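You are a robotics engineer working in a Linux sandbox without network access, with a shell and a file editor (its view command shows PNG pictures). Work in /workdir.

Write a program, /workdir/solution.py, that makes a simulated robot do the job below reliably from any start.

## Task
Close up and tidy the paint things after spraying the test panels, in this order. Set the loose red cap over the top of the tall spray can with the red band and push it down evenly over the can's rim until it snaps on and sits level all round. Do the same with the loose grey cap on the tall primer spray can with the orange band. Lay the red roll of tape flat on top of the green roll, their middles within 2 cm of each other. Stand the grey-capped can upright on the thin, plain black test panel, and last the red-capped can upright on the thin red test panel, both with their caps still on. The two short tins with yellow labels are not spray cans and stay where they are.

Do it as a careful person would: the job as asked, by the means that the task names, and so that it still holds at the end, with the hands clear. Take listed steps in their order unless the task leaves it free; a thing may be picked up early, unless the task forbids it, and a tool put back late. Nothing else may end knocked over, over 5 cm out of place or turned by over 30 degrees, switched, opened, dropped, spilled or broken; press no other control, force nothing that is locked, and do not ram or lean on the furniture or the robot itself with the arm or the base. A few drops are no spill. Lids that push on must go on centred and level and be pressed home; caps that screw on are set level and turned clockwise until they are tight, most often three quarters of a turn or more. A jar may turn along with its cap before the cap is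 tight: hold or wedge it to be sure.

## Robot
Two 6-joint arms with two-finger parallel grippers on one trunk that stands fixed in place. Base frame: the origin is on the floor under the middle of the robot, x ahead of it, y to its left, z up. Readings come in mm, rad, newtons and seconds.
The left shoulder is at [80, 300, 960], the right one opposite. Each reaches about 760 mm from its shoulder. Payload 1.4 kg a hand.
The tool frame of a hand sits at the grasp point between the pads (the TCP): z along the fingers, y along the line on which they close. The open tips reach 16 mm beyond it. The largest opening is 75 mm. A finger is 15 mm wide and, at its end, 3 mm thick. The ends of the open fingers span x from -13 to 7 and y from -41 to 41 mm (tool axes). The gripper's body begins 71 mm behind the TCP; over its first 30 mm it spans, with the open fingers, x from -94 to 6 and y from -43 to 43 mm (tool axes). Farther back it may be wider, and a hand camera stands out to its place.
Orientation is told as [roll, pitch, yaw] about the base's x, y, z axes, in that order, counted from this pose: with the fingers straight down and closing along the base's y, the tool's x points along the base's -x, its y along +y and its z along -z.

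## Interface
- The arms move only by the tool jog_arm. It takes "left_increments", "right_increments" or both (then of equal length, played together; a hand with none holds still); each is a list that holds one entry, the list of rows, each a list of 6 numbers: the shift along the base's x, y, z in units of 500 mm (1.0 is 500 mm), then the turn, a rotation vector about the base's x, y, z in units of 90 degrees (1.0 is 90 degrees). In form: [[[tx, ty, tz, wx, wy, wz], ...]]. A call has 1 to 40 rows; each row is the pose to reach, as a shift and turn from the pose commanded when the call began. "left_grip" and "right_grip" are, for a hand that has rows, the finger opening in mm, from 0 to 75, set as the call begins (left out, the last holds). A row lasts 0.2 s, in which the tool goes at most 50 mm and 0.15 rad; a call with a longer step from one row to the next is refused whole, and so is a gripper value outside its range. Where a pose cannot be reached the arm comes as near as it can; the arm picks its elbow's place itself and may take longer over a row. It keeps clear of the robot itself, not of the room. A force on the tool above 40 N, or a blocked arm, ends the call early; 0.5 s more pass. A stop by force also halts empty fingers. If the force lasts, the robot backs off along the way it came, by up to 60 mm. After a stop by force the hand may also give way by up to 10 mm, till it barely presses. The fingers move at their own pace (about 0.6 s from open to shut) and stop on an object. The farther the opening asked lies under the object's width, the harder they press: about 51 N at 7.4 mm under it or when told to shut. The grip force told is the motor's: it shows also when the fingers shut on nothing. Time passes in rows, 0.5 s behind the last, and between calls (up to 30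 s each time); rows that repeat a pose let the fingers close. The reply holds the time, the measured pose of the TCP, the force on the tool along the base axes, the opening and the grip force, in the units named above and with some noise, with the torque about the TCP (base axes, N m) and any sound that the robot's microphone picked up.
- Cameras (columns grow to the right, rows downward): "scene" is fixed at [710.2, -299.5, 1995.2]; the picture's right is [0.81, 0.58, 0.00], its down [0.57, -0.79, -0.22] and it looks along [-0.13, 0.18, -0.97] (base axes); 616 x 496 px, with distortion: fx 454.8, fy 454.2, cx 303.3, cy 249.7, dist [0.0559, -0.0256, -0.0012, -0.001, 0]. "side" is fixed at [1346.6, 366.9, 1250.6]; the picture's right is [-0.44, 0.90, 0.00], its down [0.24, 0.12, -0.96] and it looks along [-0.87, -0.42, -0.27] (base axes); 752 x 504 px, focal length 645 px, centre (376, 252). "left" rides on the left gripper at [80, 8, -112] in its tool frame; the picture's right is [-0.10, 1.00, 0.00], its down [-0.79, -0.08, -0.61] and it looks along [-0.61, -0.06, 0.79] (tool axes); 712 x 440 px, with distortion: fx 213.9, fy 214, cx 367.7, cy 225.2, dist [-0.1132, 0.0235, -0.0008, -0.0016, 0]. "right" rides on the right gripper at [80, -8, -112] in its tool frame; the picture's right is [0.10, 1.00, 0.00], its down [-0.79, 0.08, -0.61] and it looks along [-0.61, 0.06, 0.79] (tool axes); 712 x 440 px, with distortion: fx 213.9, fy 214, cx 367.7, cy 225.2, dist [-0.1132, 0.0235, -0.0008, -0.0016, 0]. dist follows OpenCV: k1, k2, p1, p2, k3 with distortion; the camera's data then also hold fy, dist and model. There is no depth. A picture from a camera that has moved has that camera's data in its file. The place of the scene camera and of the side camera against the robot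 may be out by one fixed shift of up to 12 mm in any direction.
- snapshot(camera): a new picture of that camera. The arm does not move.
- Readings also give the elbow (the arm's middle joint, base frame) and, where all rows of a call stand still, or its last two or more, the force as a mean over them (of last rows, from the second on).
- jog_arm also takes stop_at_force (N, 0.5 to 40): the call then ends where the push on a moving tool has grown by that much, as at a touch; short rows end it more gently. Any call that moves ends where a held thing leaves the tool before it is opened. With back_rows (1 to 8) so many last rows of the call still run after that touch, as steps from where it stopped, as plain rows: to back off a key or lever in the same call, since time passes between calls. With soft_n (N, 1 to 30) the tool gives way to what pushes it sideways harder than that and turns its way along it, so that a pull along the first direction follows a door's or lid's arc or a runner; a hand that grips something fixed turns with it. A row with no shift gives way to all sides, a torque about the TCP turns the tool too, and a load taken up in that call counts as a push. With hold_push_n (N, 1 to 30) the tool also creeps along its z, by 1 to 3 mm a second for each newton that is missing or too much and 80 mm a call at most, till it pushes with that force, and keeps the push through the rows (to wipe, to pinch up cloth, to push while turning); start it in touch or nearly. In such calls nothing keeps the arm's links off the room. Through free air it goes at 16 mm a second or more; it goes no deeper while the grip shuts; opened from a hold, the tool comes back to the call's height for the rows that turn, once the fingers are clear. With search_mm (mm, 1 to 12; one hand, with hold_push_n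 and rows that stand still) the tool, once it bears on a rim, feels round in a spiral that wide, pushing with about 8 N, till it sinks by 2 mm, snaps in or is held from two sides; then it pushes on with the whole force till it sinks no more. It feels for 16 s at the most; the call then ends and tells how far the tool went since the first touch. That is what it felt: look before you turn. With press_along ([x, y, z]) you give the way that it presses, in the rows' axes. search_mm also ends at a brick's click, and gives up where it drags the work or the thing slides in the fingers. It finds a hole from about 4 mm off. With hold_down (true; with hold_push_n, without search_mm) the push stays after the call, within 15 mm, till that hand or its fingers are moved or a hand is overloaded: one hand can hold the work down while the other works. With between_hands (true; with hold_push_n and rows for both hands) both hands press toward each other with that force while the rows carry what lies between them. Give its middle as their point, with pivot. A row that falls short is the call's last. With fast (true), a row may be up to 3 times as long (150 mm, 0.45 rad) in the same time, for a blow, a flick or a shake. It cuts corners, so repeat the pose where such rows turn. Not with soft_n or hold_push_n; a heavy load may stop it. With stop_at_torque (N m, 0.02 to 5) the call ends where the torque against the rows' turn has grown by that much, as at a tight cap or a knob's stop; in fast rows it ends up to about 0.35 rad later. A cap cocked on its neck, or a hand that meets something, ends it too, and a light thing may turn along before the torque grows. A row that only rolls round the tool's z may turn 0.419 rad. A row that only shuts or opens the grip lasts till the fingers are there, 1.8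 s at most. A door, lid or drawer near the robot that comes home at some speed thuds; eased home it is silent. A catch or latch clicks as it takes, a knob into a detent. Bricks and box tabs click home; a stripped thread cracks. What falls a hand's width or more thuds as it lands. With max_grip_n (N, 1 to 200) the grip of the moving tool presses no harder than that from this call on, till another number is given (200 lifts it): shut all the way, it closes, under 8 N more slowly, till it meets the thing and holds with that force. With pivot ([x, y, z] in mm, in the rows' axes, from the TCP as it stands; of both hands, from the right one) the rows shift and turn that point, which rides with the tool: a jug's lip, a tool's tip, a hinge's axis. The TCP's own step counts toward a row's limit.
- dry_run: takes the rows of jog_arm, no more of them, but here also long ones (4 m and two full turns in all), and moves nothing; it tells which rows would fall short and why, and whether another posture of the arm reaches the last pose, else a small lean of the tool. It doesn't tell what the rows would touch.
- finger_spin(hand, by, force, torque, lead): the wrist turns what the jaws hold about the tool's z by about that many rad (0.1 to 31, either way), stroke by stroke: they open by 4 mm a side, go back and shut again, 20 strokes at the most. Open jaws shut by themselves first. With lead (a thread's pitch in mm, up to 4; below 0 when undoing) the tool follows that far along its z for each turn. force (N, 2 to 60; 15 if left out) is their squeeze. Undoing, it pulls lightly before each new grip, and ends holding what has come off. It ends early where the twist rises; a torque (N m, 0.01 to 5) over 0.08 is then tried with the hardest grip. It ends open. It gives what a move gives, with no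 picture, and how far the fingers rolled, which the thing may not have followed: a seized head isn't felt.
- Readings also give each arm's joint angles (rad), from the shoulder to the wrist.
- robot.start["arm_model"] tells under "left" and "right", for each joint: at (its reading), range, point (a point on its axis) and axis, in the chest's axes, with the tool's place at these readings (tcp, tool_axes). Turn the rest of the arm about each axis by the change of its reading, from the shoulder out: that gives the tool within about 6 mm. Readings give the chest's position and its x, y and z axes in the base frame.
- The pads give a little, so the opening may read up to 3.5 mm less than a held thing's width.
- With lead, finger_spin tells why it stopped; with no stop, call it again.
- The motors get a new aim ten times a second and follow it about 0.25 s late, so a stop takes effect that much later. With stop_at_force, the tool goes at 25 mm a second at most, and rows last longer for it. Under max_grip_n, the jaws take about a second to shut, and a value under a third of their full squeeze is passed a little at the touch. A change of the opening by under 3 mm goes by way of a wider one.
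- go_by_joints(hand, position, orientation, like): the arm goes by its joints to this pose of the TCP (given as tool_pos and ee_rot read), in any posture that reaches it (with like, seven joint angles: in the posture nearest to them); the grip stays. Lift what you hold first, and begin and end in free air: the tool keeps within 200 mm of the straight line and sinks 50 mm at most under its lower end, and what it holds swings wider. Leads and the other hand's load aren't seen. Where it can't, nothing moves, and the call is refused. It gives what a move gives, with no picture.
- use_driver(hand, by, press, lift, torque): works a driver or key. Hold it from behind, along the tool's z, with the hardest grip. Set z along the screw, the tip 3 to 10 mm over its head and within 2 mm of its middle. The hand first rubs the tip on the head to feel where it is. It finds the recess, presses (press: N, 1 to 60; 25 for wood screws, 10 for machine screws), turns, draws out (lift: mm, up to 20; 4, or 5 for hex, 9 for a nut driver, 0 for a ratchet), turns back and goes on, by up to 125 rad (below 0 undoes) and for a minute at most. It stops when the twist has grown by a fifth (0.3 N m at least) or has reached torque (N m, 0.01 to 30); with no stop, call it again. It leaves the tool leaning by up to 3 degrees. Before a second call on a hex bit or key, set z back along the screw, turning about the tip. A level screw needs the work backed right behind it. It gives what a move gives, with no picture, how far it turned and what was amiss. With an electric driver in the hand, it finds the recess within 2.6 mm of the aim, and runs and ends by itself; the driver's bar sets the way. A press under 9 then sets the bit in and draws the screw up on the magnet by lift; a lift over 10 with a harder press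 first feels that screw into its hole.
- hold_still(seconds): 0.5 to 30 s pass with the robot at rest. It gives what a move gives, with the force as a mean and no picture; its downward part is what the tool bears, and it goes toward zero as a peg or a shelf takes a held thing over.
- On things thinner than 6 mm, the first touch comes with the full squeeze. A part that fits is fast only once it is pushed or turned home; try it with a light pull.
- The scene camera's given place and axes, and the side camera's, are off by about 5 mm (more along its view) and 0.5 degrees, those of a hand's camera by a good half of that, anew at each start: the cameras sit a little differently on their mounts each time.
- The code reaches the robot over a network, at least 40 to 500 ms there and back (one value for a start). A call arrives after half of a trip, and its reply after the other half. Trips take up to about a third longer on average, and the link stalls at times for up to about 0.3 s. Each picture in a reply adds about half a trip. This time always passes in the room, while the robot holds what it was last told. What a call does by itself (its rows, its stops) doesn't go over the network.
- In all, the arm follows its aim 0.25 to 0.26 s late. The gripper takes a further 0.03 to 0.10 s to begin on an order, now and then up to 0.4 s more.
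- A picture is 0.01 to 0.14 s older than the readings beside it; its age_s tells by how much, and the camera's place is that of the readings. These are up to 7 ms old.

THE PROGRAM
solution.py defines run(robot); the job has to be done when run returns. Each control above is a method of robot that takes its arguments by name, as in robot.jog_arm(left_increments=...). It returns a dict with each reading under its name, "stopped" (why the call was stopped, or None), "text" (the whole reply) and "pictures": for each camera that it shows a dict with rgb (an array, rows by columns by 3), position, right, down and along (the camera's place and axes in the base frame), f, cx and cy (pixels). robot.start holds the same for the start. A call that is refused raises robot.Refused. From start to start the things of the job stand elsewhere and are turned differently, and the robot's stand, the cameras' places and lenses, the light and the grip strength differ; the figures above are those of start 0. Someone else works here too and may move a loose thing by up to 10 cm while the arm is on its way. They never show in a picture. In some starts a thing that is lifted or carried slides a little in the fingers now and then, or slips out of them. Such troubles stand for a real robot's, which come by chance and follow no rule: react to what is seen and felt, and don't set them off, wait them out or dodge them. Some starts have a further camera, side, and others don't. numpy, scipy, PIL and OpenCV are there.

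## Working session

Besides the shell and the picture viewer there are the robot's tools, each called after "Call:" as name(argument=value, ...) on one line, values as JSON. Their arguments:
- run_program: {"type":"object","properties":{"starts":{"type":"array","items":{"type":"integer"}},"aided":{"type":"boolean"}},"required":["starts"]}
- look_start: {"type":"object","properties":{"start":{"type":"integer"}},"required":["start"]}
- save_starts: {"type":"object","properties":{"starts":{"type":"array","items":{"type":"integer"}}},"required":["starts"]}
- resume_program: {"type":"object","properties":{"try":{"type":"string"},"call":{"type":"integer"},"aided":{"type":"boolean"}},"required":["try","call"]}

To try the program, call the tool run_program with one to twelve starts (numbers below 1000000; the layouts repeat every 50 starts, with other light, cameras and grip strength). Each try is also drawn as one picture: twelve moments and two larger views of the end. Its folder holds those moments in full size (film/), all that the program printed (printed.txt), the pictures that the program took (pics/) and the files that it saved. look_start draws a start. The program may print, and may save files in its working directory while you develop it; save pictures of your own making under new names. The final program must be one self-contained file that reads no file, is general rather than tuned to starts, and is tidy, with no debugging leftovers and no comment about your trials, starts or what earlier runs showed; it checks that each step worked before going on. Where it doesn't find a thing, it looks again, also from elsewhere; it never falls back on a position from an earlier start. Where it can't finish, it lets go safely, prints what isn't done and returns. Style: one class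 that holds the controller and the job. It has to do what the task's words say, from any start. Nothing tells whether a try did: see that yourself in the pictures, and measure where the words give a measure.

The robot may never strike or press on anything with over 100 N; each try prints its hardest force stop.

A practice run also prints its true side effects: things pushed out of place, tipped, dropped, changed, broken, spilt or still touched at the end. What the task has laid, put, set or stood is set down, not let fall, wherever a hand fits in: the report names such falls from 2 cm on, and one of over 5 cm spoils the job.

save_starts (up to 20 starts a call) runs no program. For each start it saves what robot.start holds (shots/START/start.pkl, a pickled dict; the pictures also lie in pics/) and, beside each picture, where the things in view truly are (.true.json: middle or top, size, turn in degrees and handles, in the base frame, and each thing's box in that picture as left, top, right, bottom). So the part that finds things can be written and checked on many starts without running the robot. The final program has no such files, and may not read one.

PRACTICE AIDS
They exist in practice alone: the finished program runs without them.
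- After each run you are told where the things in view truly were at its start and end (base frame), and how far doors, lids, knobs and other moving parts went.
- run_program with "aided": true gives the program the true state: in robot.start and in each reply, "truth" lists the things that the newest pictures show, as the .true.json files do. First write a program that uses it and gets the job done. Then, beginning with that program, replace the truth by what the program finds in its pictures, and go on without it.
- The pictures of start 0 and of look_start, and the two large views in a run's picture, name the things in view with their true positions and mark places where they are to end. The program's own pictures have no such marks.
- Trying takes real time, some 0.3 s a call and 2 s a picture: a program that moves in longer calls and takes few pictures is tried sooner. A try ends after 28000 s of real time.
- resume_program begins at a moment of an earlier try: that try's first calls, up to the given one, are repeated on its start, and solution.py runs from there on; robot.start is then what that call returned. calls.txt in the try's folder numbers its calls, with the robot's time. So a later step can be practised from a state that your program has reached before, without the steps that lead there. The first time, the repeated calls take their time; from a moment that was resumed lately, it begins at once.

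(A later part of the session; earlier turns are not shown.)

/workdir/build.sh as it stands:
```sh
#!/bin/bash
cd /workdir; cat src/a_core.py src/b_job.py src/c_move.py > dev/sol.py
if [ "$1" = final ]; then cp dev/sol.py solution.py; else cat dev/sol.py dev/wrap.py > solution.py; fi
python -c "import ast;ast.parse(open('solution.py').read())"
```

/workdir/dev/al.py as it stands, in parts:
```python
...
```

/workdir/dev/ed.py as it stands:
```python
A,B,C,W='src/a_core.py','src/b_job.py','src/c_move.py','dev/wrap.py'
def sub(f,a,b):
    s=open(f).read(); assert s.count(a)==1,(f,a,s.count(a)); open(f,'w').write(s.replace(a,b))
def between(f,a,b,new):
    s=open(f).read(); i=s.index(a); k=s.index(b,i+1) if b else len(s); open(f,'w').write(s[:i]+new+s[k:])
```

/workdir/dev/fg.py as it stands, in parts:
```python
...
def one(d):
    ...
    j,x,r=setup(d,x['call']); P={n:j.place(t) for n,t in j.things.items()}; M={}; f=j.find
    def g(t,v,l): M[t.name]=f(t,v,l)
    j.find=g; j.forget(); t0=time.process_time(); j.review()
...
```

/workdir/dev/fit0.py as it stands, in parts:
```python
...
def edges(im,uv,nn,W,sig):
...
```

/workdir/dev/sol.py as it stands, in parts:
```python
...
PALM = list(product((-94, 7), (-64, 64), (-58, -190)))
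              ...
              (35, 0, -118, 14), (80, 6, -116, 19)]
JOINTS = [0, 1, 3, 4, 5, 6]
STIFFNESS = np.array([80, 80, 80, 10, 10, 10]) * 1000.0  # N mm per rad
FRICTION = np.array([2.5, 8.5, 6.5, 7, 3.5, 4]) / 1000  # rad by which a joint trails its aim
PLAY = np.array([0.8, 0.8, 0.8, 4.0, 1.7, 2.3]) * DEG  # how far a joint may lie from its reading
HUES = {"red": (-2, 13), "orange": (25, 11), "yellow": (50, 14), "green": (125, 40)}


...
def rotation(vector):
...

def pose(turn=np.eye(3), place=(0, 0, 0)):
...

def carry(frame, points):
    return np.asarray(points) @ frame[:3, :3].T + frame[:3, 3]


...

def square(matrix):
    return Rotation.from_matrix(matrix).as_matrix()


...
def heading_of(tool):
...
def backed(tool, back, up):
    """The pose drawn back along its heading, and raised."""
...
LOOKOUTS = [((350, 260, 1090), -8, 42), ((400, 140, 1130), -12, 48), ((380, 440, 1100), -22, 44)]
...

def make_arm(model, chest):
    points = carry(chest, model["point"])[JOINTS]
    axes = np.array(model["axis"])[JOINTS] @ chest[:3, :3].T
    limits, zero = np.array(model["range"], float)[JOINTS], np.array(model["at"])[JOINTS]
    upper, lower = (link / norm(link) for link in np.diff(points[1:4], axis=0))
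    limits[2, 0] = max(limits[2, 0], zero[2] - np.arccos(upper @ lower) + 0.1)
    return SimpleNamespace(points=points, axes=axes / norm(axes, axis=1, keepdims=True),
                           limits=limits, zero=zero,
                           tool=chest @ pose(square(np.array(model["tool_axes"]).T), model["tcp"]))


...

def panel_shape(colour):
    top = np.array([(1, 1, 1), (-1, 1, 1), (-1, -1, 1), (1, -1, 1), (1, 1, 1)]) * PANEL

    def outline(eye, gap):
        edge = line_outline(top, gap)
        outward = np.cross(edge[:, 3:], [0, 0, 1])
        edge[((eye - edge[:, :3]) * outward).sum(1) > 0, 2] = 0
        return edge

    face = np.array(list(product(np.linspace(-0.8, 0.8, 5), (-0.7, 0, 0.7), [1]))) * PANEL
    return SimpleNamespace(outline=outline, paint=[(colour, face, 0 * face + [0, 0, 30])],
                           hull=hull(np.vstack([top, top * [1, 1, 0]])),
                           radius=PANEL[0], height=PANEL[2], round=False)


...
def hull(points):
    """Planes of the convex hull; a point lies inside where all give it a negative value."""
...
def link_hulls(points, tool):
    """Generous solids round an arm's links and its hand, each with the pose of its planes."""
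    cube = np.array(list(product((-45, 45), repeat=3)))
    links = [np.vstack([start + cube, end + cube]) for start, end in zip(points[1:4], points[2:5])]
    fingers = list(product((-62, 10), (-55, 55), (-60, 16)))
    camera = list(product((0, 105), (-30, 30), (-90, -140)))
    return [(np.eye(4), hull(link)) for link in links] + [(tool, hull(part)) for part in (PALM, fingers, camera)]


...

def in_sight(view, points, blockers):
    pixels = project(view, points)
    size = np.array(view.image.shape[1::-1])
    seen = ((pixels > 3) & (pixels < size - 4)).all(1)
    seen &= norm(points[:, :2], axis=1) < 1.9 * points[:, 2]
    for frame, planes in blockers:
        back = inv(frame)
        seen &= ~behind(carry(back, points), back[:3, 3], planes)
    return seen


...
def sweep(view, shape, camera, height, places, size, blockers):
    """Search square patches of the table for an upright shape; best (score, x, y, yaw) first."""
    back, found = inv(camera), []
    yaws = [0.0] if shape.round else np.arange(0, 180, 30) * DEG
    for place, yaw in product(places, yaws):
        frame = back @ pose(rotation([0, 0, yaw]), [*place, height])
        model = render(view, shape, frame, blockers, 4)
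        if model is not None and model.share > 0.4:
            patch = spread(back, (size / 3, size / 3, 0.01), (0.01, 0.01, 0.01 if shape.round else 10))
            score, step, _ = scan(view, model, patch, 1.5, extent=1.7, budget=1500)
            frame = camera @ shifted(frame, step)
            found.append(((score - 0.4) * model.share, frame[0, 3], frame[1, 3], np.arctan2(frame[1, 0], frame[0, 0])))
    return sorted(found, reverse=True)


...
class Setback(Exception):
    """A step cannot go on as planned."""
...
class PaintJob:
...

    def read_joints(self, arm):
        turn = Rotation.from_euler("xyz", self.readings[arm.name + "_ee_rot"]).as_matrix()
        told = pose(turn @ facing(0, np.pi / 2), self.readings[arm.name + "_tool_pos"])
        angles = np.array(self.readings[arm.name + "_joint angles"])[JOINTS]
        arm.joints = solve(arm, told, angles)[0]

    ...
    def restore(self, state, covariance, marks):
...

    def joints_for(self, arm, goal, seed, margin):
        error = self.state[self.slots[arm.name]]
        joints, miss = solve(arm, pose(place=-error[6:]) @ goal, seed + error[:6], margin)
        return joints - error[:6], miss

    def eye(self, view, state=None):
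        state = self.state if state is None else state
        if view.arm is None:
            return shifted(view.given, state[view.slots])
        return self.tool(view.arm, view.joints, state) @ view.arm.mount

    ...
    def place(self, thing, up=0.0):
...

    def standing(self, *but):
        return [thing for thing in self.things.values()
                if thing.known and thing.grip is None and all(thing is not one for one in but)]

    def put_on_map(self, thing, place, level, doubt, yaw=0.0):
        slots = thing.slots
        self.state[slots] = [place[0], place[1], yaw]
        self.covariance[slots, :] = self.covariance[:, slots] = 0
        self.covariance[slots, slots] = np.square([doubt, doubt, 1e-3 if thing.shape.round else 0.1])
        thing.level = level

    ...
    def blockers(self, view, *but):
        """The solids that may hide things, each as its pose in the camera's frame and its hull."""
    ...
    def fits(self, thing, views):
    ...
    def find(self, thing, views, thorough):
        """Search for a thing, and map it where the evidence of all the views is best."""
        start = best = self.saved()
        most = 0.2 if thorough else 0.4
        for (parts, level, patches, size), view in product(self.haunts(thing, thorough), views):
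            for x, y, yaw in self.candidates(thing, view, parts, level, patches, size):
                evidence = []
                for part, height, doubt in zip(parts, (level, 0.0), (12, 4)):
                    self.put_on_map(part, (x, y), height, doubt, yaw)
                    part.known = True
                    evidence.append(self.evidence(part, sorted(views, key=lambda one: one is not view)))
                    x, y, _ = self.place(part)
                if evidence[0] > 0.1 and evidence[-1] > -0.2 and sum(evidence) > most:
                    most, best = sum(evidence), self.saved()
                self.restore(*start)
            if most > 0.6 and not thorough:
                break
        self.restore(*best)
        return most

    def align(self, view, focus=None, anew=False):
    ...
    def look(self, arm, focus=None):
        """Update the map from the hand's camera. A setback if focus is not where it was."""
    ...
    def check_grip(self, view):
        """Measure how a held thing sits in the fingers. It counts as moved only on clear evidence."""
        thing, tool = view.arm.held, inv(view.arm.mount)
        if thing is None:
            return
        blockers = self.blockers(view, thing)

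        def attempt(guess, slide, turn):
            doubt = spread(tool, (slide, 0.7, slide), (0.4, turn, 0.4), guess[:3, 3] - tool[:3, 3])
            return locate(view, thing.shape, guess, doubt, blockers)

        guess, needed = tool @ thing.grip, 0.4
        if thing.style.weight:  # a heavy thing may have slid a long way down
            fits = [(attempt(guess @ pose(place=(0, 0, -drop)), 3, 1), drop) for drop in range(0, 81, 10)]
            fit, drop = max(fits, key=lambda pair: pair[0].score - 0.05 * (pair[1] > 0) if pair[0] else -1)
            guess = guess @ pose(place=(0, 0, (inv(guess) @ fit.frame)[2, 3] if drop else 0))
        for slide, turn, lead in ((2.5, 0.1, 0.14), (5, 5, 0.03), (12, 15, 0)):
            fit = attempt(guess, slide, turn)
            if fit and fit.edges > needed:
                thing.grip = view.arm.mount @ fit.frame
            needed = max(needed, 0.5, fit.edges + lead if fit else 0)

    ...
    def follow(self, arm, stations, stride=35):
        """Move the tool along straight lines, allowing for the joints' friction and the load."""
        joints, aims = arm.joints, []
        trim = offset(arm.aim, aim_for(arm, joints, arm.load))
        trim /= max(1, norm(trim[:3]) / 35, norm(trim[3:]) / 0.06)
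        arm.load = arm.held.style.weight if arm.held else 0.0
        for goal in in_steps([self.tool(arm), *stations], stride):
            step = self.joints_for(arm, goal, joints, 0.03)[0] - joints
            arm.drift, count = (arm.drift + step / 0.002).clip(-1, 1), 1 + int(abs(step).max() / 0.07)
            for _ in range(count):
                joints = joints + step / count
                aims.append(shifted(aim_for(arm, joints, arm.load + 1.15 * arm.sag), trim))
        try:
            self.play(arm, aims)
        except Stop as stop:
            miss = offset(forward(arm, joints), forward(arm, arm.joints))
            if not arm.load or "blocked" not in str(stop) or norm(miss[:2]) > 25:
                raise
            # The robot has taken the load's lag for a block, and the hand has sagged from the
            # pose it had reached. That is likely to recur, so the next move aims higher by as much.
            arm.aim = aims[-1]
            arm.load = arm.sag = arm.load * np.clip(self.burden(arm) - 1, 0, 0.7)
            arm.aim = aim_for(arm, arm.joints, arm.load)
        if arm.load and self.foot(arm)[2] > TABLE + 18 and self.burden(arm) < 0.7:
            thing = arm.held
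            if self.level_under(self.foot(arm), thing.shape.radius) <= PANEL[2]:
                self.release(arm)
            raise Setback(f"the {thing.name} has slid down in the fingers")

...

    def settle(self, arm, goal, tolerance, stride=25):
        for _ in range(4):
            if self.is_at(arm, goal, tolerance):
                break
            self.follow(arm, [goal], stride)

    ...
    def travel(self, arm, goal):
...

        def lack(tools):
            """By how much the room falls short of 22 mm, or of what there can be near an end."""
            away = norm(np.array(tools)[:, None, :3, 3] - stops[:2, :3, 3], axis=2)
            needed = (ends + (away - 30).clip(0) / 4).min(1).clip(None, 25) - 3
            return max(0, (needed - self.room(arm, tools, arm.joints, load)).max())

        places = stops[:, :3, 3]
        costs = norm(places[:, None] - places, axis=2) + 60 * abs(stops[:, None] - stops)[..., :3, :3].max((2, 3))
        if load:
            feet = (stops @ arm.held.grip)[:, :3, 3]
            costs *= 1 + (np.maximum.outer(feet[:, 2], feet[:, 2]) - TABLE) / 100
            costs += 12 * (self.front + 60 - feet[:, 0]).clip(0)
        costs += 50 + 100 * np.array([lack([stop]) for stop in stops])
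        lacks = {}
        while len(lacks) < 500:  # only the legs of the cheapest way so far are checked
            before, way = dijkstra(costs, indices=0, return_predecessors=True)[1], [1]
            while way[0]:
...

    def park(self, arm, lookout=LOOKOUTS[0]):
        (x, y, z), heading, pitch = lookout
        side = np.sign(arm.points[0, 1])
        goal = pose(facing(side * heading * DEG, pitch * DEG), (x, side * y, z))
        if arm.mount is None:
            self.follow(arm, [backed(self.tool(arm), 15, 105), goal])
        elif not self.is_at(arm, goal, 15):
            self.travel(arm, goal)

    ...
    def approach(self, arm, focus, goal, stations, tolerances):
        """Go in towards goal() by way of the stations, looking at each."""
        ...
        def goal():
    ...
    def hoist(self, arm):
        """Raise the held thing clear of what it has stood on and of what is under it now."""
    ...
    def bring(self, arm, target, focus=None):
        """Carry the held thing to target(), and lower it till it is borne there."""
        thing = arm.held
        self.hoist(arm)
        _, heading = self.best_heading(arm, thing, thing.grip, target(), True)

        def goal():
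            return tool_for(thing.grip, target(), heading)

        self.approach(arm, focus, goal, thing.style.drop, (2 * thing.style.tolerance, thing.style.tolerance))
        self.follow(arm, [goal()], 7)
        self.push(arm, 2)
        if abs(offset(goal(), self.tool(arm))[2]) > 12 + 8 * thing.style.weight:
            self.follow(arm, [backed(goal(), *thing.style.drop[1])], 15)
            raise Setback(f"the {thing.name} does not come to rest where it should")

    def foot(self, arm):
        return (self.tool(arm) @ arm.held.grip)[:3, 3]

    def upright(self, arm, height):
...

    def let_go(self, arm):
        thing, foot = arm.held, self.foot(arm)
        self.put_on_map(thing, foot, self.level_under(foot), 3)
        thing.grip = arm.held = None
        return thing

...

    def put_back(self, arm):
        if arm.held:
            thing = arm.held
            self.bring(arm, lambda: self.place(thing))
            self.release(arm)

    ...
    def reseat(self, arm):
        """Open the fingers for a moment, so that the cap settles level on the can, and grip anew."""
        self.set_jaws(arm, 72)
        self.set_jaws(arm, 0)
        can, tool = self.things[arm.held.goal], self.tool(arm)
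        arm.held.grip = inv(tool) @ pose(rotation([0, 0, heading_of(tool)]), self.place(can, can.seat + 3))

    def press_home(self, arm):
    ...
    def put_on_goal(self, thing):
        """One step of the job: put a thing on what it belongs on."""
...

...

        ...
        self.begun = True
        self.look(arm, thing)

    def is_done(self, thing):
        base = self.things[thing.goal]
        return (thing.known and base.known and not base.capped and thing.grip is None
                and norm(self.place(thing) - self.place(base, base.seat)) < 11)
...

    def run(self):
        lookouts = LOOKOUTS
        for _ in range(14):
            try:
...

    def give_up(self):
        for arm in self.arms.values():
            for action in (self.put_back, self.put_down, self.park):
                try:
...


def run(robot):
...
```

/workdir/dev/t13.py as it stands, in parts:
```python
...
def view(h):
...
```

```bash
cd /workdir; cp -r src src_v7; cat > /tmp/e.py <<'E'
from ed import *
sub(A,'''    return [(np.eye(4), hull(link)) for link in links] + [(tool, hull(part)) for part in (PALM, fingers, camera)]
''','''    return ([(np.eye(4), hull(link)) for link in links]
            + [(tool, hull(part)) for part in (PALM, fingers, camera)])
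''')
sub(A,'''            found.append(((score - 0.4) * model.share, frame[0, 3], frame[1, 3], np.arctan2(frame[1, 0], frame[0, 0])))
''','''            turn = np.arctan2(frame[1, 0], frame[0, 0])
            found.append(((score - 0.4) * model.share, frame[0, 3], frame[1, 3], turn))
''')
sub(A,'''JOINTS = [0, 1, 3, 4, 5, 6]
''','''JOINTS = [0, 1, 3, 4, 5, 6]  # of the seven readings, those of the joints that move
''')
sub(A,'''(125, 40)}
''','''(125, 40)}  # middle, width
''') if False else None
sub(A,'HUES = {','# Middle and half width of each colour\'s range of hues, in degrees.\nHUES = {')
sub(A,'''def make_arm(model, chest):
''','''def make_arm(model, chest):
    """An arm's kinematic model in the base frame; its elbow is kept short of the straight."""
''')
sub(A,'''def square(matrix):
''','''def square(matrix):
    """The true rotation that is nearest to a rounded one."""
''')
sub(A,'''def carry(frame, points):
''','''def carry(frame, points):
    """Points that are given in a frame, in the outer axes."""
''')
sub(A,'''def panel_shape(colour):
''','''def panel_shape(colour):
    """A thin plate, outlined by its far top edges and its near bottom edges."""
''')
sub(A,'''def in_sight(view, points, blockers):
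''','''def in_sight(view, points, blockers):
    """Which points lie inside the picture and behind none of the blockers."""
''')
sub(B,'''        self.restore(*best)
        return most
''','''        self.restore(*best)
''')
sub(B,'''    def put_on_map(self, thing, place, level, doubt, yaw=0.0):
''','''    def put_on_map(self, thing, place, level, doubt, yaw=0.0):
        """Give a thing a new place, known to within doubt, at that level above the table."""
''')
sub(B,'''    def standing(self, *but):
''','''    def standing(self, *but):
        """The things whose place is known and that no hand holds."""
''')
sub(B,'''    def eye(self, view, state=None):
''','''    def eye(self, view, state=None):
        """Where the camera truly was for this view."""
''')
sub(B,'''    def joints_for(self, arm, goal, seed, margin):
''','''    def joints_for(self, arm, goal, seed, margin):
        """The readings of the joints at which the tool truly is at goal, and the miss in mm."""
''')
sub(B,'''    def read_joints(self, arm):
''','''    def read_joints(self, arm):
        """Take the joint angles from the readings, made to agree with the tool's told pose."""
''')
sub(B,'''            fits = [(attempt(guess @ pose(place=(0, 0, -drop)), 3, 1), drop) for drop in range(0, 81, 10)]
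            fit, drop = max(fits, key=lambda pair: pair[0].score - 0.05 * (pair[1] > 0) if pair[0] else -1)
            guess = guess @ pose(place=(0, 0, (inv(guess) @ fit.frame)[2, 3] if drop else 0))
''','''            fits = {drop: attempt(guess @ pose(place=(0, 0, -drop)), 3, 1) for drop in range(0, 81, 10)}
            drop = max(fits, key=lambda one: fits[one].score - 0.05 * (one > 0) if fits[one] else -1)
            if drop:
                guess = guess @ pose(place=(0, 0, (inv(guess) @ fits[drop].frame)[2, 3]))
''')
sub(C,'''        costs = norm(places[:, None] - places, axis=2) + 60 * abs(stops[:, None] - stops)[..., :3, :3].max((2, 3))
''','''        turns = abs(stops[:, None] - stops)[..., :3, :3].max((2, 3))
        costs = norm(places[:, None] - places, axis=2) + 60 * turns
''')
sub(C,'''        thing = arm.held
        self.hoist(arm)
''','''        thing, style = arm.held, arm.held.style
        self.hoist(arm)
''')
sub(C,'''        self.approach(arm, focus, goal, thing.style.drop, (2 * thing.style.tolerance, thing.style.tolerance))
''','''        self.approach(arm, focus, goal, style.drop, (2 * style.tolerance, style.tolerance))
''')
sub(C,'''> 12 + 8 * thing.style.weight:
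            self.follow(arm, [backed(goal(), *thing.style.drop[1])], 15)''','''> 12 + 8 * style.weight:
            self.follow(arm, [backed(goal(), *style.drop[1])], 15)''')
sub(C,'''        arm.held.grip = inv(tool) @ pose(rotation([0, 0, heading_of(tool)]), self.place(can, can.seat + 3))
''','''        seated = pose(rotation([0, 0, heading_of(tool)]), self.place(can, can.seat + 3))
        arm.held.grip = inv(tool) @ seated
''')
sub(C,'''        self.look(arm, thing)

    def is_done''','''        self.look(arm, thing)
        if thing is not base and not self.is_done(thing):
            raise Setback(f"the {thing.name} is off the middle of the {base.name}")

    def is_done''')
sub(C,'''    def settle(self, arm, goal, tolerance, stride=25):
''','''    def settle(self, arm, goal, tolerance, stride=25):
        """Move to a pose, and again if the soft joints leave the tool short of it."""
''')
sub(C,'''    def park(self, arm, lookout=LOOKOUTS[0]):
''','''    def park(self, arm, lookout=LOOKOUTS[0]):
        """Take a hand to a lookout; before anything has been seen, by rising first."""
''')
sub(C,'''    def foot(self, arm):
''','''    def foot(self, arm):
        """Where the middle of the held thing's underside is."""
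''')
sub(C,'''    def let_go(self, arm):
''','''    def let_go(self, arm):
        """Enter the held thing in the map as standing where it is."""
''')
sub(C,'''    def put_back(self, arm):
''','''    def put_back(self, arm):
        """Return a held thing to where it was taken from."""
''')
sub(C,'''    def run(self):
''','''    def run(self):
        """Do the steps in order and check the result; after a setback, look again and go on."""
''')
sub(C,'''    def give_up(self):
''','''    def give_up(self):
        """Set down whatever is held, draw the hands back and tell what is left to do."""
''')
E
PYTHONPATH=dev python /tmp/e.py; sed -i 's/M\[t.name\]=f(t,v,l)/M[t.name]=f(t,v,l) or 0/' dev/sv3.py dev/fg.py; ./build.sh; awk 'length>105 {print FILENAME": "FNR": "length}' src/*.py; python -m pyflakes dev/sol.py; cp dev/sol.py dev/sol_v8.py; python -c "import solution"
```

```text
python3.13: No module named pyflakes
```

Call:
run_program(starts=[50,51,52,54,55,56,58,59,60,61,62,63], aided=true)

```text
start 50: the program ran to its end; ended at 562 s after 257 calls; force stops 0; side effects: none; picture: runs/035_start50/film.png
truly, at the start (base frame, mm): spray can middle [714.0, 69.0, 939.0], turned 106.0 degrees; spray can middle [597.0, -19.0, 939.0], turned -171.0 degrees; insulating tape middle [533.0, -380.0, 859.0], turned 70.0 degrees; insulating tape middle [543.0, -201.0, 859.0], turned -98.0 degrees; paint test panel middle [653.0, -497.0, 852.0], turned -28.0 degrees; paint test panel middle [668.0, 305.0, 852.0], turned 6.0 degrees; small wax polish tin middle [670.0, -220.0, 886.0], turned -90.0 degrees; small wax polish tin middle [670.0, 200.0, 886.0], turned -90.0 degrees; lid middle [670.0, -220.0, 948.0], turned -90.0 degrees; lid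 middle [670.0, 200.0, 948.0], turned -90.0 degrees; calibration tile middle [770.0, 390.0, 854.0], turned -88.0 degrees; read button middle [785.0, 492.0, 919.0], slid to -0.0 (shut 0.0, open 3.0); gloss meter middle [785.0, 520.0, 883.0], turned -90.0 degrees
truly, at the end (base frame, mm): spray can middle [669.0, 306.0, 944.0], turned 120.0 degrees; spray can middle [652.0, -496.0, 944.0], turned 144.0 degrees; insulating tape middle [541.0, -200.0, 878.0], turned 82.0 degrees; insulating tape middle [543.0, -201.0, 859.0], turned -98.0 degrees; paint test panel middle [653.0, -497.0, 852.0], turned -28.0 degrees; paint test panel middle [668.0, 305.0, 852.0], turned 6.0 degrees; lid middle [669.0, 306.0, 1028.0], turned -87.0 degrees; small wax polish tin middle [670.0, -220.0, 886.0], turned -90.0 degrees; lid middle [652.0, -496.0, 1028.0], turned -116.0 degrees; small wax polish tin middle [670.0, 200.0, 886.0], turned -90.0 degrees
truly, parts that move: read button slides from 0 (shut) to 3 (open) mm: -0 at the start, -0 to -0 on the way, -0 at the end; clear button slides from 0 (shut) to 3 (open) mm: -0 at the start, -0 to -0 on the way, -0 at the end; yellow backing plate turns from 0 (shut) to 360 (open) degrees: 0 at the start, 0 to 0 on the way, 0 at the end; polisher switch slides from 0 (shut) to 10 (open) mm: -0 at the start, -0 to -0 on the way, -0 at the end; emergency stop slides from 0 (shut) to 6 (open) mm: 0 at the start, 0 to 0 on the way, 0 at the end
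207 Setback: the red tape has slipped out of the fingers.
422 Setback: the red can has slid down in the fingers.
453 Setback: the red can has slid down in the fingers.
561 Both cans are capped and on their panels; the tapes are stacked.

start 51: the program ran to its end; ended at 457 s after 176 calls; force stops 0; side effects: none; picture: runs/035_start51/film.png
truly, at the start (base frame, mm): spray can middle [645.0, 77.0, 939.0], turned 166.0 degrees; spray can middle [536.0, -41.0, 939.0], turned 149.0 degrees; insulating tape middle [606.0, -368.0, 859.0], turned -24.0 degrees; insulating tape middle [452.0, -180.0, 859.0], turned -180.0 degrees; paint test panel middle [657.0, -519.0, 852.0], turned 40.0 degrees; paint test panel middle [595.0, 325.0, 852.0], turned -85.0 degrees; small wax polish tin middle [620.0, -220.0, 886.0], turned -90.0 degrees; small wax polish tin middle [620.0, 200.0, 886.0], turned -90.0 degrees; lid middle [620.0, -220.0, 948.0], turned -90.0 degrees; lid middle [620.0, 200.0, 948.0], turned -90.0 degrees; calibration tile middle [720.0, 390.0, 854.0], turned -88.0 degrees; read button middle [735.0, 492.0, 919.0], slid to -0.0 (shut 0.0, open 3.0); gloss meter middle [735.0, 520.0, 883.0], turned -90.0 degrees; orange polishing pad middle [826.0, -346.0, 969.0], turned -90.0 degrees; yellow backing plate middle [826.0, -346.0, 985.0], turned to 0.0 degrees (shut 0.0, open 360.0)
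truly, at the end (base frame, mm): spray can middle [598.0, 325.0, 944.0], turned -170.0 degrees; spray can middle [655.0, -520.0, 944.0], turned 101.0 degrees; insulating tape middle [451.0, -180.0, 878.0], turned 0.0 degrees; insulating tape middle [452.0, -180.0, 859.0], turned -180.0 degrees; paint test panel middle [657.0, -519.0, 852.0], turned 40.0 degrees; paint test panel middle [595.0, 325.0, 852.0], turned -85.0 degrees; lid middle [598.0, 325.0, 1028.0], turned -78.0 degrees; small wax polish tin middle [620.0, 200.0, 886.0], turned -90.0 degrees; small wax polish tin middle [620.0, -220.0, 886.0], turned -90.0 degrees; lid middle [655.0, -520.0, 1028.0], turned -119.0 degrees
truly, parts that move: read button slides from 0 (shut) to 3 (open) mm: -0 at the start, -0 to -0 on the way, -0 at the end; yellow backing plate turns from 0 (shut) to 360 (open) degrees: 0 at the start, 0 to 0 on the way, 0 at the end; clear button slides from 0 (shut) to 3 (open) mm: -0 at the start, -0 to -0 on the way, -0 at the end; emergency stop slides from 0 (shut) to 6 (open) mm: 0 at the start, 0 to 0 on the way, 0 at the end; speed dial turns from 0 (shut) to 100 (open) degrees: 50 at the start, 50 to 50 on the way, 50 at the end; polisher switch slides from 0 (shut) to 10 (open) mm: -0 at the start, -0 to -0 on the way, -0 at the end
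455 Both cans are capped and on their panels; the tapes are stacked.

start 52: the program ran to its end; ended at 517 s after 188 calls; force stops 0; side effects: none; picture: runs/035_start52/film.png
truly, at the start (base frame, mm): spray can middle [624.0, 134.0, 939.0], turned 127.0 degrees; spray can middle [613.0, -36.0, 939.0], turned -103.0 degrees; insulating tape middle [487.0, -339.0, 859.0], turned -8.0 degrees; insulating tape middle [446.0, -160.0, 859.0], turned -5.0 degrees; paint test panel middle [635.0, -323.0, 852.0], turned -166.0 degrees; paint test panel middle [575.0, 368.0, 852.0], turned 176.0 degrees; small wax polish tin middle [620.0, 250.0, 886.0], turned -90.0 degrees; lid middle [620.0, 250.0, 948.0], turned -90.0 degrees; small wax polish tin middle [620.0, -170.0, 886.0], turned -90.0 degrees; lid middle [620.0, -170.0, 948.0], turned -90.0 degrees; calibration tile middle [720.0, 440.0, 854.0], turned -88.0 degrees; read button middle [735.0, 542.0, 919.0], slid to -0.0 (shut 0.0, open 3.0); gloss meter middle [735.0, 570.0, 883.0], turned -90.0 degrees; orange polishing pad middle [826.0, -296.0, 969.0], turned -90.0 degrees; yellow backing plate middle [826.0, -296.0, 985.0], turned to 0.0 degrees (shut 0.0, open 360.0)
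truly, at the end (base frame, mm): spray can middle [574.0, 368.0, 944.0], turned 151.0 degrees; spray can middle [634.0, -323.0, 944.0], turned -116.0 degrees; insulating tape middle [445.0, -160.0, 878.0], turned 28.0 degrees; insulating tape middle [446.0, -160.0, 859.0], turned -4.0 degrees; paint test panel middle [635.0, -323.0, 852.0], turned -166.0 degrees; paint test panel middle [575.0, 368.0, 852.0], turned 176.0 degrees; lid middle [574.0, 368.0, 1028.0], turned -78.0 degrees; lid middle [634.0, -323.0, 1028.0], turned -90.0 degrees; small wax polish tin middle [620.0, 250.0, 886.0], turned -90.0 degrees; small wax polish tin middle [620.0, -170.0, 886.0], turned -90.0 degrees
truly, parts that move: read button slides from 0 (shut) to 3 (open) mm: -0 at the start, -0 to -0 on the way, -0 at the end; yellow backing plate turns from 0 (shut) to 360 (open) degrees: 0 at the start, 0 to 0 on the way, 0 at the end; clear button slides from 0 (shut) to 3 (open) mm: -0 at the start, -0 to -0 on the way, -0 at the end; emergency stop slides from 0 (shut) to 6 (open) mm: 0 at the start, 0 to 0 on the way, 0 at the end; speed dial turns from 0 (shut) to 100 (open) degrees: 50 at the start, 50 to 50 on the way, 50 at the end
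201 Setback: the red tape is not seen where it was.
514 Both cans are capped and on their panels; the tapes are stacked.

start 54: the program ran to its end; ended at 436 s after 182 calls; force stops 0; side effects: none; picture: runs/035_start54/film.png
truly, at the start (base frame, mm): spray can middle [534.0, 54.0, 939.0], turned -62.0 degrees; spray can middle [643.0, -104.0, 939.0], turned 149.0 degrees; insulating tape middle [535.0, -386.0, 859.0], turned -171.0 degrees; insulating tape middle [465.0, -174.0, 859.0], turned 129.0 degrees; paint test panel middle [640.0, -389.0, 852.0], turned -172.0 degrees; paint test panel middle [562.0, 410.0, 852.0], turned -80.0 degrees; small wax polish tin middle [620.0, -220.0, 886.0], turned -90.0 degrees; small wax polish tin middle [620.0, 200.0, 886.0], turned -90.0 degrees; lid middle [620.0, -220.0, 948.0], turned -90.0 degrees; lid middle [620.0, 200.0, 948.0], turned -90.0 degrees; calibration tile middle [720.0, 390.0, 854.0], turned -88.0 degrees; read button middle [735.0, 492.0, 919.0], slid to -0.0 (shut 0.0, open 3.0); gloss meter middle [735.0, 520.0, 883.0], turned -90.0 degrees; orange polishing pad middle [826.0, -346.0, 969.0], turned -90.0 degrees; yellow backing plate middle [826.0, -346.0, 985.0], turned to 0.0 degrees (shut 0.0, open 360.0)
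truly, at the end (base frame, mm): spray can middle [564.0, 410.0, 944.0], turned -22.0 degrees; spray can middle [641.0, -389.0, 944.0], turned 145.0 degrees; insulating tape middle [463.0, -174.0, 878.0], turned -144.0 degrees; insulating tape middle [465.0, -174.0, 859.0], turned 130.0 degrees; paint test panel middle [640.0, -389.0, 852.0], turned -172.0 degrees; paint test panel middle [562.0, 410.0, 852.0], turned -80.0 degrees; lid middle [564.0, 410.0, 1028.0], turned -68.0 degrees; lid middle [641.0, -389.0, 1028.0], turned -84.0 degrees; small wax polish tin middle [620.0, 200.0, 886.0], turned -90.0 degrees; small wax polish tin middle [620.0, -220.0, 886.0], turned -90.0 degrees
truly, parts that move: read button slides from 0 (shut) to 3 (open) mm: -0 at the start, -0 to -0 on the way, -0 at the end; yellow backing plate turns from 0 (shut) to 360 (open) degrees: 0 at the start, 0 to 0 on the way, 0 at the end; clear button slides from 0 (shut) to 3 (open) mm: -0 at the start, -0 to -0 on the way, -0 at the end; emergency stop slides from 0 (shut) to 6 (open) mm: 0 at the start, 0 to 0 on the way, 0 at the end
435 Both cans are capped and on their panels; the tapes are stacked.

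start 55: the program ran to its end; ended at 466 s after 176 calls; force stops 0; side effects: none; picture: runs/035_start55/film.png
truly, at the start (base frame, mm): spray can middle [646.0, 65.0, 939.0], turned -70.0 degrees; spray can middle [630.0, -98.0, 939.0], turned 118.0 degrees; insulating tape middle [462.0, -365.0, 859.0], turned -72.0 degrees; insulating tape middle [489.0, -179.0, 859.0], turned 142.0 degrees; paint test panel middle [627.0, -349.0, 852.0], turned 166.0 degrees; paint test panel middle [522.0, 343.0, 852.0], turned -177.0 degrees; small wax polish tin middle [620.0, -220.0, 886.0], turned -90.0 degrees; small wax polish tin middle [620.0, 200.0, 886.0], turned -90.0 degrees; lid middle [620.0, -220.0, 948.0], turned -90.0 degrees; lid middle [620.0, 200.0, 948.0], turned -90.0 degrees; calibration tile middle [720.0, 390.0, 854.0], turned -88.0 degrees; read button middle [735.0, 492.0, 919.0], slid to -0.0 (shut 0.0, open 3.0); gloss meter middle [735.0, 520.0, 883.0], turned -90.0 degrees; orange polishing pad middle [826.0, -346.0, 969.0], turned -90.0 degrees; yellow backing plate middle [826.0, -346.0, 985.0], turned to 0.0 degrees (shut 0.0, open 360.0)
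truly, at the end (base frame, mm): spray can middle [523.0, 342.0, 944.0], turned -43.0 degrees; spray can middle [630.0, -348.0, 944.0], turned 117.0 degrees; insulating tape middle [488.0, -179.0, 878.0], turned -46.0 degrees; insulating tape middle [489.0, -179.0, 859.0], turned 142.0 degrees; paint test panel middle [627.0, -349.0, 852.0], turned 166.0 degrees; paint test panel middle [522.0, 343.0, 852.0], turned -177.0 degrees; lid middle [523.0, 342.0, 1028.0], turned -73.0 degrees; lid middle [630.0, -348.0, 1028.0], turned -80.0 degrees; small wax polish tin middle [620.0, 200.0, 886.0], turned -90.0 degrees; small wax polish tin middle [620.0, -220.0, 886.0], turned -90.0 degrees
truly, parts that move: read button slides from 0 (shut) to 3 (open) mm: -0 at the start, -0 to -0 on the way, -0 at the end; yellow backing plate turns from 0 (shut) to 360 (open) degrees: 0 at the start, 0 to 0 on the way, 0 at the end; clear button slides from 0 (shut) to 3 (open) mm: -0 at the start, -0 to -0 on the way, -0 at the end
464 Both cans are capped and on their panels; the tapes are stacked.

start 56: the program ran to its end; ended at 405 s after 171 calls; force stops 0; side effects: none; picture: runs/035_start56/film.png
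truly, at the start (base frame, mm): spray can middle [545.0, 118.0, 939.0], turned 49.0 degrees; spray can middle [561.0, 0.0, 939.0], turned -105.0 degrees; insulating tape middle [513.0, -372.0, 859.0], turned 118.0 degrees; insulating tape middle [521.0, -129.0, 859.0], turned -136.0 degrees; paint test panel middle [621.0, -321.0, 852.0], turned -93.0 degrees; paint test panel middle [535.0, 430.0, 852.0], turned 43.0 degrees; small wax polish tin middle [620.0, 250.0, 886.0], turned -90.0 degrees; lid middle [620.0, 250.0, 948.0], turned -90.0 degrees; small wax polish tin middle [620.0, -170.0, 886.0], turned -90.0 degrees; lid middle [620.0, -170.0, 948.0], turned -90.0 degrees; calibration tile middle [720.0, 440.0, 854.0], turned -88.0 degrees; read button middle [735.0, 542.0, 919.0], slid to -0.0 (shut 0.0, open 3.0); gloss meter middle [735.0, 570.0, 883.0], turned -90.0 degrees; orange polishing pad middle [826.0, -296.0, 969.0], turned -90.0 degrees; yellow backing plate middle [826.0, -296.0, 985.0], turned to 0.0 degrees (shut 0.0, open 360.0)
truly, at the end (base frame, mm): spray can middle [538.0, 430.0, 944.0], turned 85.0 degrees; spray can middle [625.0, -323.0, 944.0], turned -137.0 degrees; insulating tape middle [517.0, -130.0, 878.0], turned 147.0 degrees; insulating tape middle [521.0, -129.0, 859.0], turned -136.0 degrees; paint test panel middle [621.0, -321.0, 852.0], turned -93.0 degrees; paint test panel middle [535.0, 430.0, 852.0], turned 43.0 degrees; lid middle [538.0, 430.0, 1028.0], turned -70.0 degrees; lid middle [625.0, -323.0, 1028.0], turned -104.0 degrees; small wax polish tin middle [620.0, 250.0, 886.0], turned -90.0 degrees; small wax polish tin middle [620.0, -170.0, 886.0], turned -90.0 degrees
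truly, parts that move: read button slides from 0 (shut) to 3 (open) mm: -0 at the start, -0 to -0 on the way, -0 at the end; yellow backing plate turns from 0 (shut) to 360 (open) degrees: 0 at the start, 0 to 0 on the way, 0 at the end; clear button slides from 0 (shut) to 3 (open) mm: -0 at the start, -0 to -0 on the way, -0 at the end; emergency stop slides from 0 (shut) to 6 (open) mm: 0 at the start, 0 to 0 on the way, 0 at the end; speed dial turns from 0 (shut) to 100 (open) degrees: 50 at the start, 50 to 50 on the way, 50 at the end; lamp test button slides from 0 (shut) to 3 (open) mm: -0 at the start, -0 to -0 on the way, -0 at the end
404 Both cans are capped and on their panels; the tapes are stacked.

start 58: the program ran to its end; ended at 424 s after 172 calls; force stops 0; side effects: none; picture: runs/035_start58/film.png
truly, at the start (base frame, mm): spray can middle [553.0, 120.0, 939.0], turned 43.0 degrees; spray can middle [538.0, -53.0, 939.0], turned 76.0 degrees; insulating tape middle [405.0, -405.0, 859.0], turned 37.0 degrees; insulating tape middle [448.0, -255.0, 859.0], turned -38.0 degrees; paint test panel middle [579.0, -459.0, 852.0], turned 116.0 degrees; paint test panel middle [502.0, 373.0, 852.0], turned 97.0 degrees; small wax polish tin middle [570.0, 250.0, 886.0], turned -90.0 degrees; lid middle [570.0, 250.0, 948.0], turned -90.0 degrees; small wax polish tin middle [570.0, -170.0, 886.0], turned -90.0 degrees; lid middle [570.0, -170.0, 948.0], turned -90.0 degrees; calibration tile middle [670.0, 440.0, 854.0], turned -88.0 degrees; read button middle [685.0, 542.0, 919.0], slid to -0.0 (shut 0.0, open 3.0); orange polishing pad middle [776.0, -296.0, 969.0], turned -90.0 degrees; yellow backing plate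 middle [776.0, -296.0, 985.0], turned to 0.0 degrees (shut 0.0, open 360.0); gloss meter middle [685.0, 570.0, 883.0], turned -90.0 degrees; rotary polisher middle [779.0, -289.0, 1076.0], turned -121.0 degrees
truly, at the end (base frame, mm): spray can middle [504.0, 374.0, 944.0], turned 72.0 degrees; spray can middle [581.0, -460.0, 944.0], turned 29.0 degrees; insulating tape middle [445.0, -255.0, 878.0], turned 60.0 degrees; insulating tape middle [448.0, -255.0, 859.0], turned -38.0 degrees; paint test panel middle [579.0, -459.0, 852.0], turned 116.0 degrees; paint test panel middle [502.0, 373.0, 852.0], turned 97.0 degrees; lid middle [504.0, 374.0, 1028.0], turned -72.0 degrees; small wax polish tin middle [570.0, 250.0, 886.0], turned -90.0 degrees; lid middle [581.0, -460.0, 1028.0], turned -124.0 degrees; small wax polish tin middle [570.0, -170.0, 886.0], turned -90.0 degrees; rotary polisher middle [779.0, -289.0, 1076.0], turned -121.0 degrees; calibration tile middle [670.0, 440.0, 854.0], turned -88.0 degrees; battery pack middle [774.0, -295.0, 1172.0], turned -121.0 degrees; yellow backing plate middle [776.0, -296.0, 985.0], turned to 0.0 degrees (shut 0.0, open 360.0); orange polishing pad middle [776.0, -296.0, 969.0], turned -90.0 degrees
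truly, parts that move: read button slides from 0 (shut) to 3 (open) mm: -0 at the start, -0 to -0 on the way, -0 at the end; yellow backing plate turns from 0 (shut) to 360 (open) degrees: 0 at the start, 0 to 0 on the way, 0 at the end; speed dial turns from 0 (shut) to 100 (open) degrees: 50 at the start, 50 to 50 on the way, 50 at the end
422 Both cans are capped and on their panels; the tapes are stacked.

start 59: the program ran to its end; ended at 449 s after 170 calls; force stops 0; side effects: none; picture: runs/035_start59/film.png
truly, at the start (base frame, mm): spray can middle [535.0, 74.0, 939.0], turned 97.0 degrees; spray can middle [576.0, -56.0, 939.0], turned 147.0 degrees; insulating tape middle [526.0, -467.0, 859.0], turned 179.0 degrees; insulating tape middle [525.0, -228.0, 859.0], turned -54.0 degrees; paint test panel middle [665.0, -343.0, 852.0], turned 171.0 degrees; paint test panel middle [559.0, 444.0, 852.0], turned -121.0 degrees; small wax polish tin middle [620.0, -220.0, 886.0], turned -90.0 degrees; small wax polish tin middle [620.0, 200.0, 886.0], turned -90.0 degrees; lid middle [620.0, -220.0, 948.0], turned -90.0 degrees; lid middle [620.0, 200.0, 948.0], turned -90.0 degrees; calibration tile middle [720.0, 390.0, 854.0], turned -88.0 degrees; read button middle [735.0, 492.0, 919.0], slid to -0.0 (shut 0.0, open 3.0); gloss meter middle [735.0, 520.0, 883.0], turned -90.0 degrees; orange polishing pad middle [826.0, -346.0, 969.0], turned -90.0 degrees; yellow backing plate middle [826.0, -346.0, 985.0], turned to 0.0 degrees (shut 0.0, open 360.0)
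truly, at the end (base frame, mm): spray can middle [562.0, 445.0, 944.0], turned 136.0 degrees; spray can middle [668.0, -344.0, 944.0], turned 117.0 degrees; insulating tape middle [521.0, -229.0, 878.0], turned -153.0 degrees; insulating tape middle [525.0, -228.0, 859.0], turned -54.0 degrees; paint test panel middle [665.0, -343.0, 852.0], turned 171.0 degrees; paint test panel middle [559.0, 444.0, 852.0], turned -121.0 degrees; lid middle [562.0, 445.0, 1028.0], turned -66.0 degrees; lid middle [668.0, -344.0, 1028.0], turned -103.0 degrees; small wax polish tin middle [620.0, 200.0, 886.0], turned -90.0 degrees; small wax polish tin middle [620.0, -220.0, 886.0], turned -90.0 degrees
truly, parts that move: read button slides from 0 (shut) to 3 (open) mm: -0 at the start, -0 to -0 on the way, -0 at the end; yellow backing plate turns from 0 (shut) to 360 (open) degrees: 0 at the start, 0 to 0 on the way, 0 at the end; clear button slides from 0 (shut) to 3 (open) mm: -0 at the start, -0 to -0 on the way, -0 at the end; emergency stop slides from 0 (shut) to 6 (open) mm: 0 at the start, 0 to 0 on the way, 0 at the end; lamp test button slides from 0 (shut) to 3 (open) mm: -0 at the start, -0 to -0 on the way, -0 at the end
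447 Both cans are capped and on their panels; the tapes are stacked.

start 60: the program ran to its end; ended at 425 s after 168 calls; force stops 0; side effects: none; picture: runs/035_start60/film.png
truly, at the start (base frame, mm): spray can middle [598.0, 97.0, 939.0], turned 56.0 degrees; spray can middle [544.0, -127.0, 939.0], turned 81.0 degrees; insulating tape middle [560.0, -513.0, 859.0], turned -153.0 degrees; insulating tape middle [557.0, -390.0, 859.0], turned 0.0 degrees; paint test panel middle [667.0, -336.0, 852.0], turned 136.0 degrees; paint test panel middle [616.0, 465.0, 852.0], turned 109.0 degrees; small wax polish tin middle [620.0, -220.0, 886.0], turned -90.0 degrees; small wax polish tin middle [620.0, 200.0, 886.0], turned -90.0 degrees; lid middle [620.0, -220.0, 948.0], turned -90.0 degrees; lid middle [620.0, 200.0, 948.0], turned -90.0 degrees; calibration tile middle [720.0, 390.0, 854.0], turned -88.0 degrees; read button middle [735.0, 492.0, 919.0], slid to -0.0 (shut 0.0, open 3.0); gloss meter middle [735.0, 520.0, 883.0], turned -90.0 degrees; orange polishing pad middle [826.0, -346.0, 969.0], turned -90.0 degrees; yellow backing plate middle [826.0, -346.0, 985.0], turned to 0.0 degrees (shut 0.0, open 360.0)
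truly, at the end (base frame, mm): spray can middle [618.0, 467.0, 944.0], turned 95.0 degrees; spray can middle [667.0, -338.0, 944.0], turned 42.0 degrees; insulating tape middle [556.0, -389.0, 878.0], turned -140.0 degrees; insulating tape middle [557.0, -390.0, 859.0], turned 0.0 degrees; paint test panel middle [667.0, -336.0, 852.0], turned 136.0 degrees; paint test panel middle [616.0, 465.0, 852.0], turned 109.0 degrees; lid middle [667.0, -338.0, 1028.0], turned -133.0 degrees; lid middle [618.0, 467.0, 1028.0], turned -46.0 degrees; small wax polish tin middle [620.0, 200.0, 886.0], turned -90.0 degrees; small wax polish tin middle [620.0, -220.0, 886.0], turned -90.0 degrees
truly, parts that move: read button slides from 0 (shut) to 3 (open) mm: -0 at the start, -0 to -0 on the way, -0 at the end; yellow backing plate turns from 0 (shut) to 360 (open) degrees: 0 at the start, 0 to 0 on the way, 0 at the end; clear button slides from 0 (shut) to 3 (open) mm: -0 at the start, -0 to -0 on the way, -0 at the end; emergency stop slides from 0 (shut) to 6 (open) mm: 0 at the start, 0 to 0 on the way, 0 at the end; lamp test button slides from 0 (shut) to 3 (open) mm: -0 at the start, -0 to -0 on the way, -0 at the end
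424 Both cans are capped and on their panels; the tapes are stacked.

start 61: the program ran to its end; ended at 459 s after 179 calls; force stops 0; side effects: none; picture: runs/035_start61/film.png
truly, at the start (base frame, mm): spray can middle [631.0, 115.0, 939.0], turned -86.0 degrees; spray can middle [641.0, -4.0, 939.0], turned 52.0 degrees; insulating tape middle [481.0, -442.0, 859.0], turned -112.0 degrees; insulating tape middle [477.0, -247.0, 859.0], turned 132.0 degrees; paint test panel middle [594.0, -360.0, 852.0], turned -92.0 degrees; paint test panel middle [574.0, 393.0, 852.0], turned 90.0 degrees; small wax polish tin middle [620.0, 250.0, 886.0], turned -90.0 degrees; lid middle [620.0, 250.0, 948.0], turned -90.0 degrees; small wax polish tin middle [620.0, -170.0, 886.0], turned -90.0 degrees; lid middle [620.0, -170.0, 948.0], turned -90.0 degrees; calibration tile middle [720.0, 440.0, 854.0], turned -88.0 degrees; read button middle [735.0, 542.0, 919.0], slid to -0.0 (shut 0.0, open 3.0); gloss meter middle [735.0, 570.0, 883.0], turned -90.0 degrees; orange polishing pad middle [826.0, -296.0, 969.0], turned -90.0 degrees; yellow backing plate middle [826.0, -296.0, 985.0], turned to 0.0 degrees (shut 0.0, open 360.0)
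truly, at the end (base frame, mm): spray can middle [574.0, 396.0, 944.0], turned -57.0 degrees; spray can middle [596.0, -360.0, 944.0], turned 19.0 degrees; insulating tape middle [475.0, -246.0, 878.0], turned -86.0 degrees; insulating tape middle [477.0, -247.0, 859.0], turned 132.0 degrees; paint test panel middle [594.0, -360.0, 852.0], turned -92.0 degrees; paint test panel middle [574.0, 393.0, 852.0], turned 90.0 degrees; lid middle [574.0, 396.0, 1028.0], turned -73.0 degrees; lid middle [596.0, -360.0, 1028.0], turned -109.0 degrees; small wax polish tin middle [620.0, 250.0, 886.0], turned -90.0 degrees; small wax polish tin middle [620.0, -170.0, 886.0], turned -90.0 degrees
truly, parts that move: read button slides from 0 (shut) to 3 (open) mm: -0 at the start, -0 to -0 on the way, -0 at the end; yellow backing plate turns from 0 (shut) to 360 (open) degrees: 0 at the start, 0 to 0 on the way, 0 at the end; clear button slides from 0 (shut) to 3 (open) mm: -0 at the start, -0 to -0 on the way, -0 at the end; emergency stop slides from 0 (shut) to 6 (open) mm: 0 at the start, 0 to 0 on the way, 0 at the end; speed dial turns from 0 (shut) to 100 (open) degrees: 50 at the start, 50 to 50 on the way, 50 at the end
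457 Both cans are capped and on their panels; the tapes are stacked.

start 62: the program ran to its end; ended at 435 s after 176 calls; force stops 0; side effects: none; picture: runs/035_start62/film.png
truly, at the start (base frame, mm): spray can middle [570.0, 44.0, 939.0], turned 61.0 degrees; spray can middle [641.0, -61.0, 939.0], turned 82.0 degrees; insulating tape middle [507.0, -400.0, 859.0], turned 175.0 degrees; insulating tape middle [471.0, -273.0, 859.0], turned -62.0 degrees; paint test panel middle [630.0, -458.0, 852.0], turned -118.0 degrees; paint test panel middle [590.0, 325.0, 852.0], turned 155.0 degrees; small wax polish tin middle [620.0, -220.0, 886.0], turned -90.0 degrees; small wax polish tin middle [620.0, 200.0, 886.0], turned -90.0 degrees; lid middle [620.0, -220.0, 948.0], turned -90.0 degrees; lid middle [620.0, 200.0, 948.0], turned -90.0 degrees; calibration tile middle [720.0, 390.0, 854.0], turned -88.0 degrees; read button middle [735.0, 492.0, 919.0], slid to -0.0 (shut 0.0, open 3.0); gloss meter middle [735.0, 520.0, 883.0], turned -90.0 degrees; orange polishing pad middle [826.0, -346.0, 969.0], turned -90.0 degrees; yellow backing plate middle [826.0, -346.0, 985.0], turned to 0.0 degrees (shut 0.0, open 360.0)
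truly, at the end (base frame, mm): spray can middle [590.0, 325.0, 944.0], turned 90.0 degrees; spray can middle [630.0, -459.0, 944.0], turned 45.0 degrees; insulating tape middle [469.0, -273.0, 878.0], turned -168.0 degrees; insulating tape middle [471.0, -273.0, 859.0], turned -62.0 degrees; paint test panel middle [630.0, -458.0, 852.0], turned -118.0 degrees; paint test panel middle [590.0, 325.0, 852.0], turned 155.0 degrees; lid middle [590.0, 325.0, 1028.0], turned -77.0 degrees; small wax polish tin middle [620.0, -220.0, 886.0], turned -90.0 degrees; small wax polish tin middle [620.0, 200.0, 886.0], turned -90.0 degrees; lid middle [630.0, -459.0, 1028.0], turned -113.0 degrees
truly, parts that move: read button slides from 0 (shut) to 3 (open) mm: -0 at the start, -0 to -0 on the way, -0 at the end; yellow backing plate turns from 0 (shut) to 360 (open) degrees: 0 at the start, 0 to 0 on the way, 0 at the end; clear button slides from 0 (shut) to 3 (open) mm: -0 at the start, -0 to -0 on the way, -0 at the end; emergency stop slides from 0 (shut) to 6 (open) mm: 0 at the start, 0 to 0 on the way, 0 at the end; speed dial turns from 0 (shut) to 100 (open) degrees: 50 at the start, 50 to 50 on the way, 50 at the end; polisher switch slides from 0 (shut) to 10 (open) mm: -0 at the start, -0 to -0 on the way, -0 at the end
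434 Both cans are capped and on their panels; the tapes are stacked.

start 63: the program ran to its end; ended at 467 s after 168 calls; force stops 0; side effects: none; picture: runs/035_start63/film.png
truly, at the start (base frame, mm): spray can middle [504.0, -29.0, 939.0], turned -17.0 degrees; spray can middle [555.0, -171.0, 939.0], turned -42.0 degrees; insulating tape middle [486.0, -478.0, 859.0], turned 46.0 degrees; insulating tape middle [446.0, -330.0, 859.0], turned 42.0 degrees; paint test panel middle [667.0, -429.0, 852.0], turned 35.0 degrees; paint test panel middle [548.0, 367.0, 852.0], turned 34.0 degrees; small wax polish tin middle [620.0, -270.0, 886.0], turned -90.0 degrees; lid middle [620.0, -270.0, 948.0], turned -90.0 degrees; small wax polish tin middle [620.0, 150.0, 886.0], turned -90.0 degrees; lid middle [620.0, 150.0, 948.0], turned -90.0 degrees; calibration tile middle [720.0, 340.0, 854.0], turned -88.0 degrees; read button middle [735.0, 442.0, 919.0], slid to -0.0 (shut 0.0, open 3.0); gloss meter middle [735.0, 470.0, 883.0], turned -90.0 degrees; orange polishing pad middle [826.0, -396.0, 969.0], turned -90.0 degrees; yellow backing plate middle [826.0, -396.0, 985.0], turned to 0.0 degrees (shut 0.0, open 360.0)
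truly, at the end (base frame, mm): spray can middle [546.0, 371.0, 944.0], turned 32.0 degrees; spray can middle [668.0, -429.0, 944.0], turned -69.0 degrees; insulating tape middle [444.0, -331.0, 878.0], turned 66.0 degrees; insulating tape middle [446.0, -330.0, 859.0], turned 42.0 degrees; paint test panel middle [667.0, -429.0, 852.0], turned 35.0 degrees; paint test panel middle [548.0, 367.0, 852.0], turned 34.0 degrees; lid middle [546.0, 371.0, 1028.0], turned -64.0 degrees; small wax polish tin middle [620.0, -270.0, 886.0], turned -90.0 degrees; small wax polish tin middle [620.0, 150.0, 886.0], turned -90.0 degrees; lid middle [668.0, -429.0, 1028.0], turned -121.0 degrees; calibration tile middle [720.0, 340.0, 854.0], turned -88.0 degrees
truly, parts that move: read button slides from 0 (shut) to 3 (open) mm: -0 at the start, -0 to -0 on the way, -0 at the end; yellow backing plate turns from 0 (shut) to 360 (open) degrees: 0 at the start, 0 to 0 on the way, 0 at the end; clear button slides from 0 (shut) to 3 (open) mm: -0 at the start, -0 to -0 on the way, -0 at the end; lamp test button slides from 0 (shut) to 3 (open) mm: -0 at the start, -0 to -0 on the way, -0 at the end
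464 Both cans are capped and on their panels; the tapes are stacked.
```

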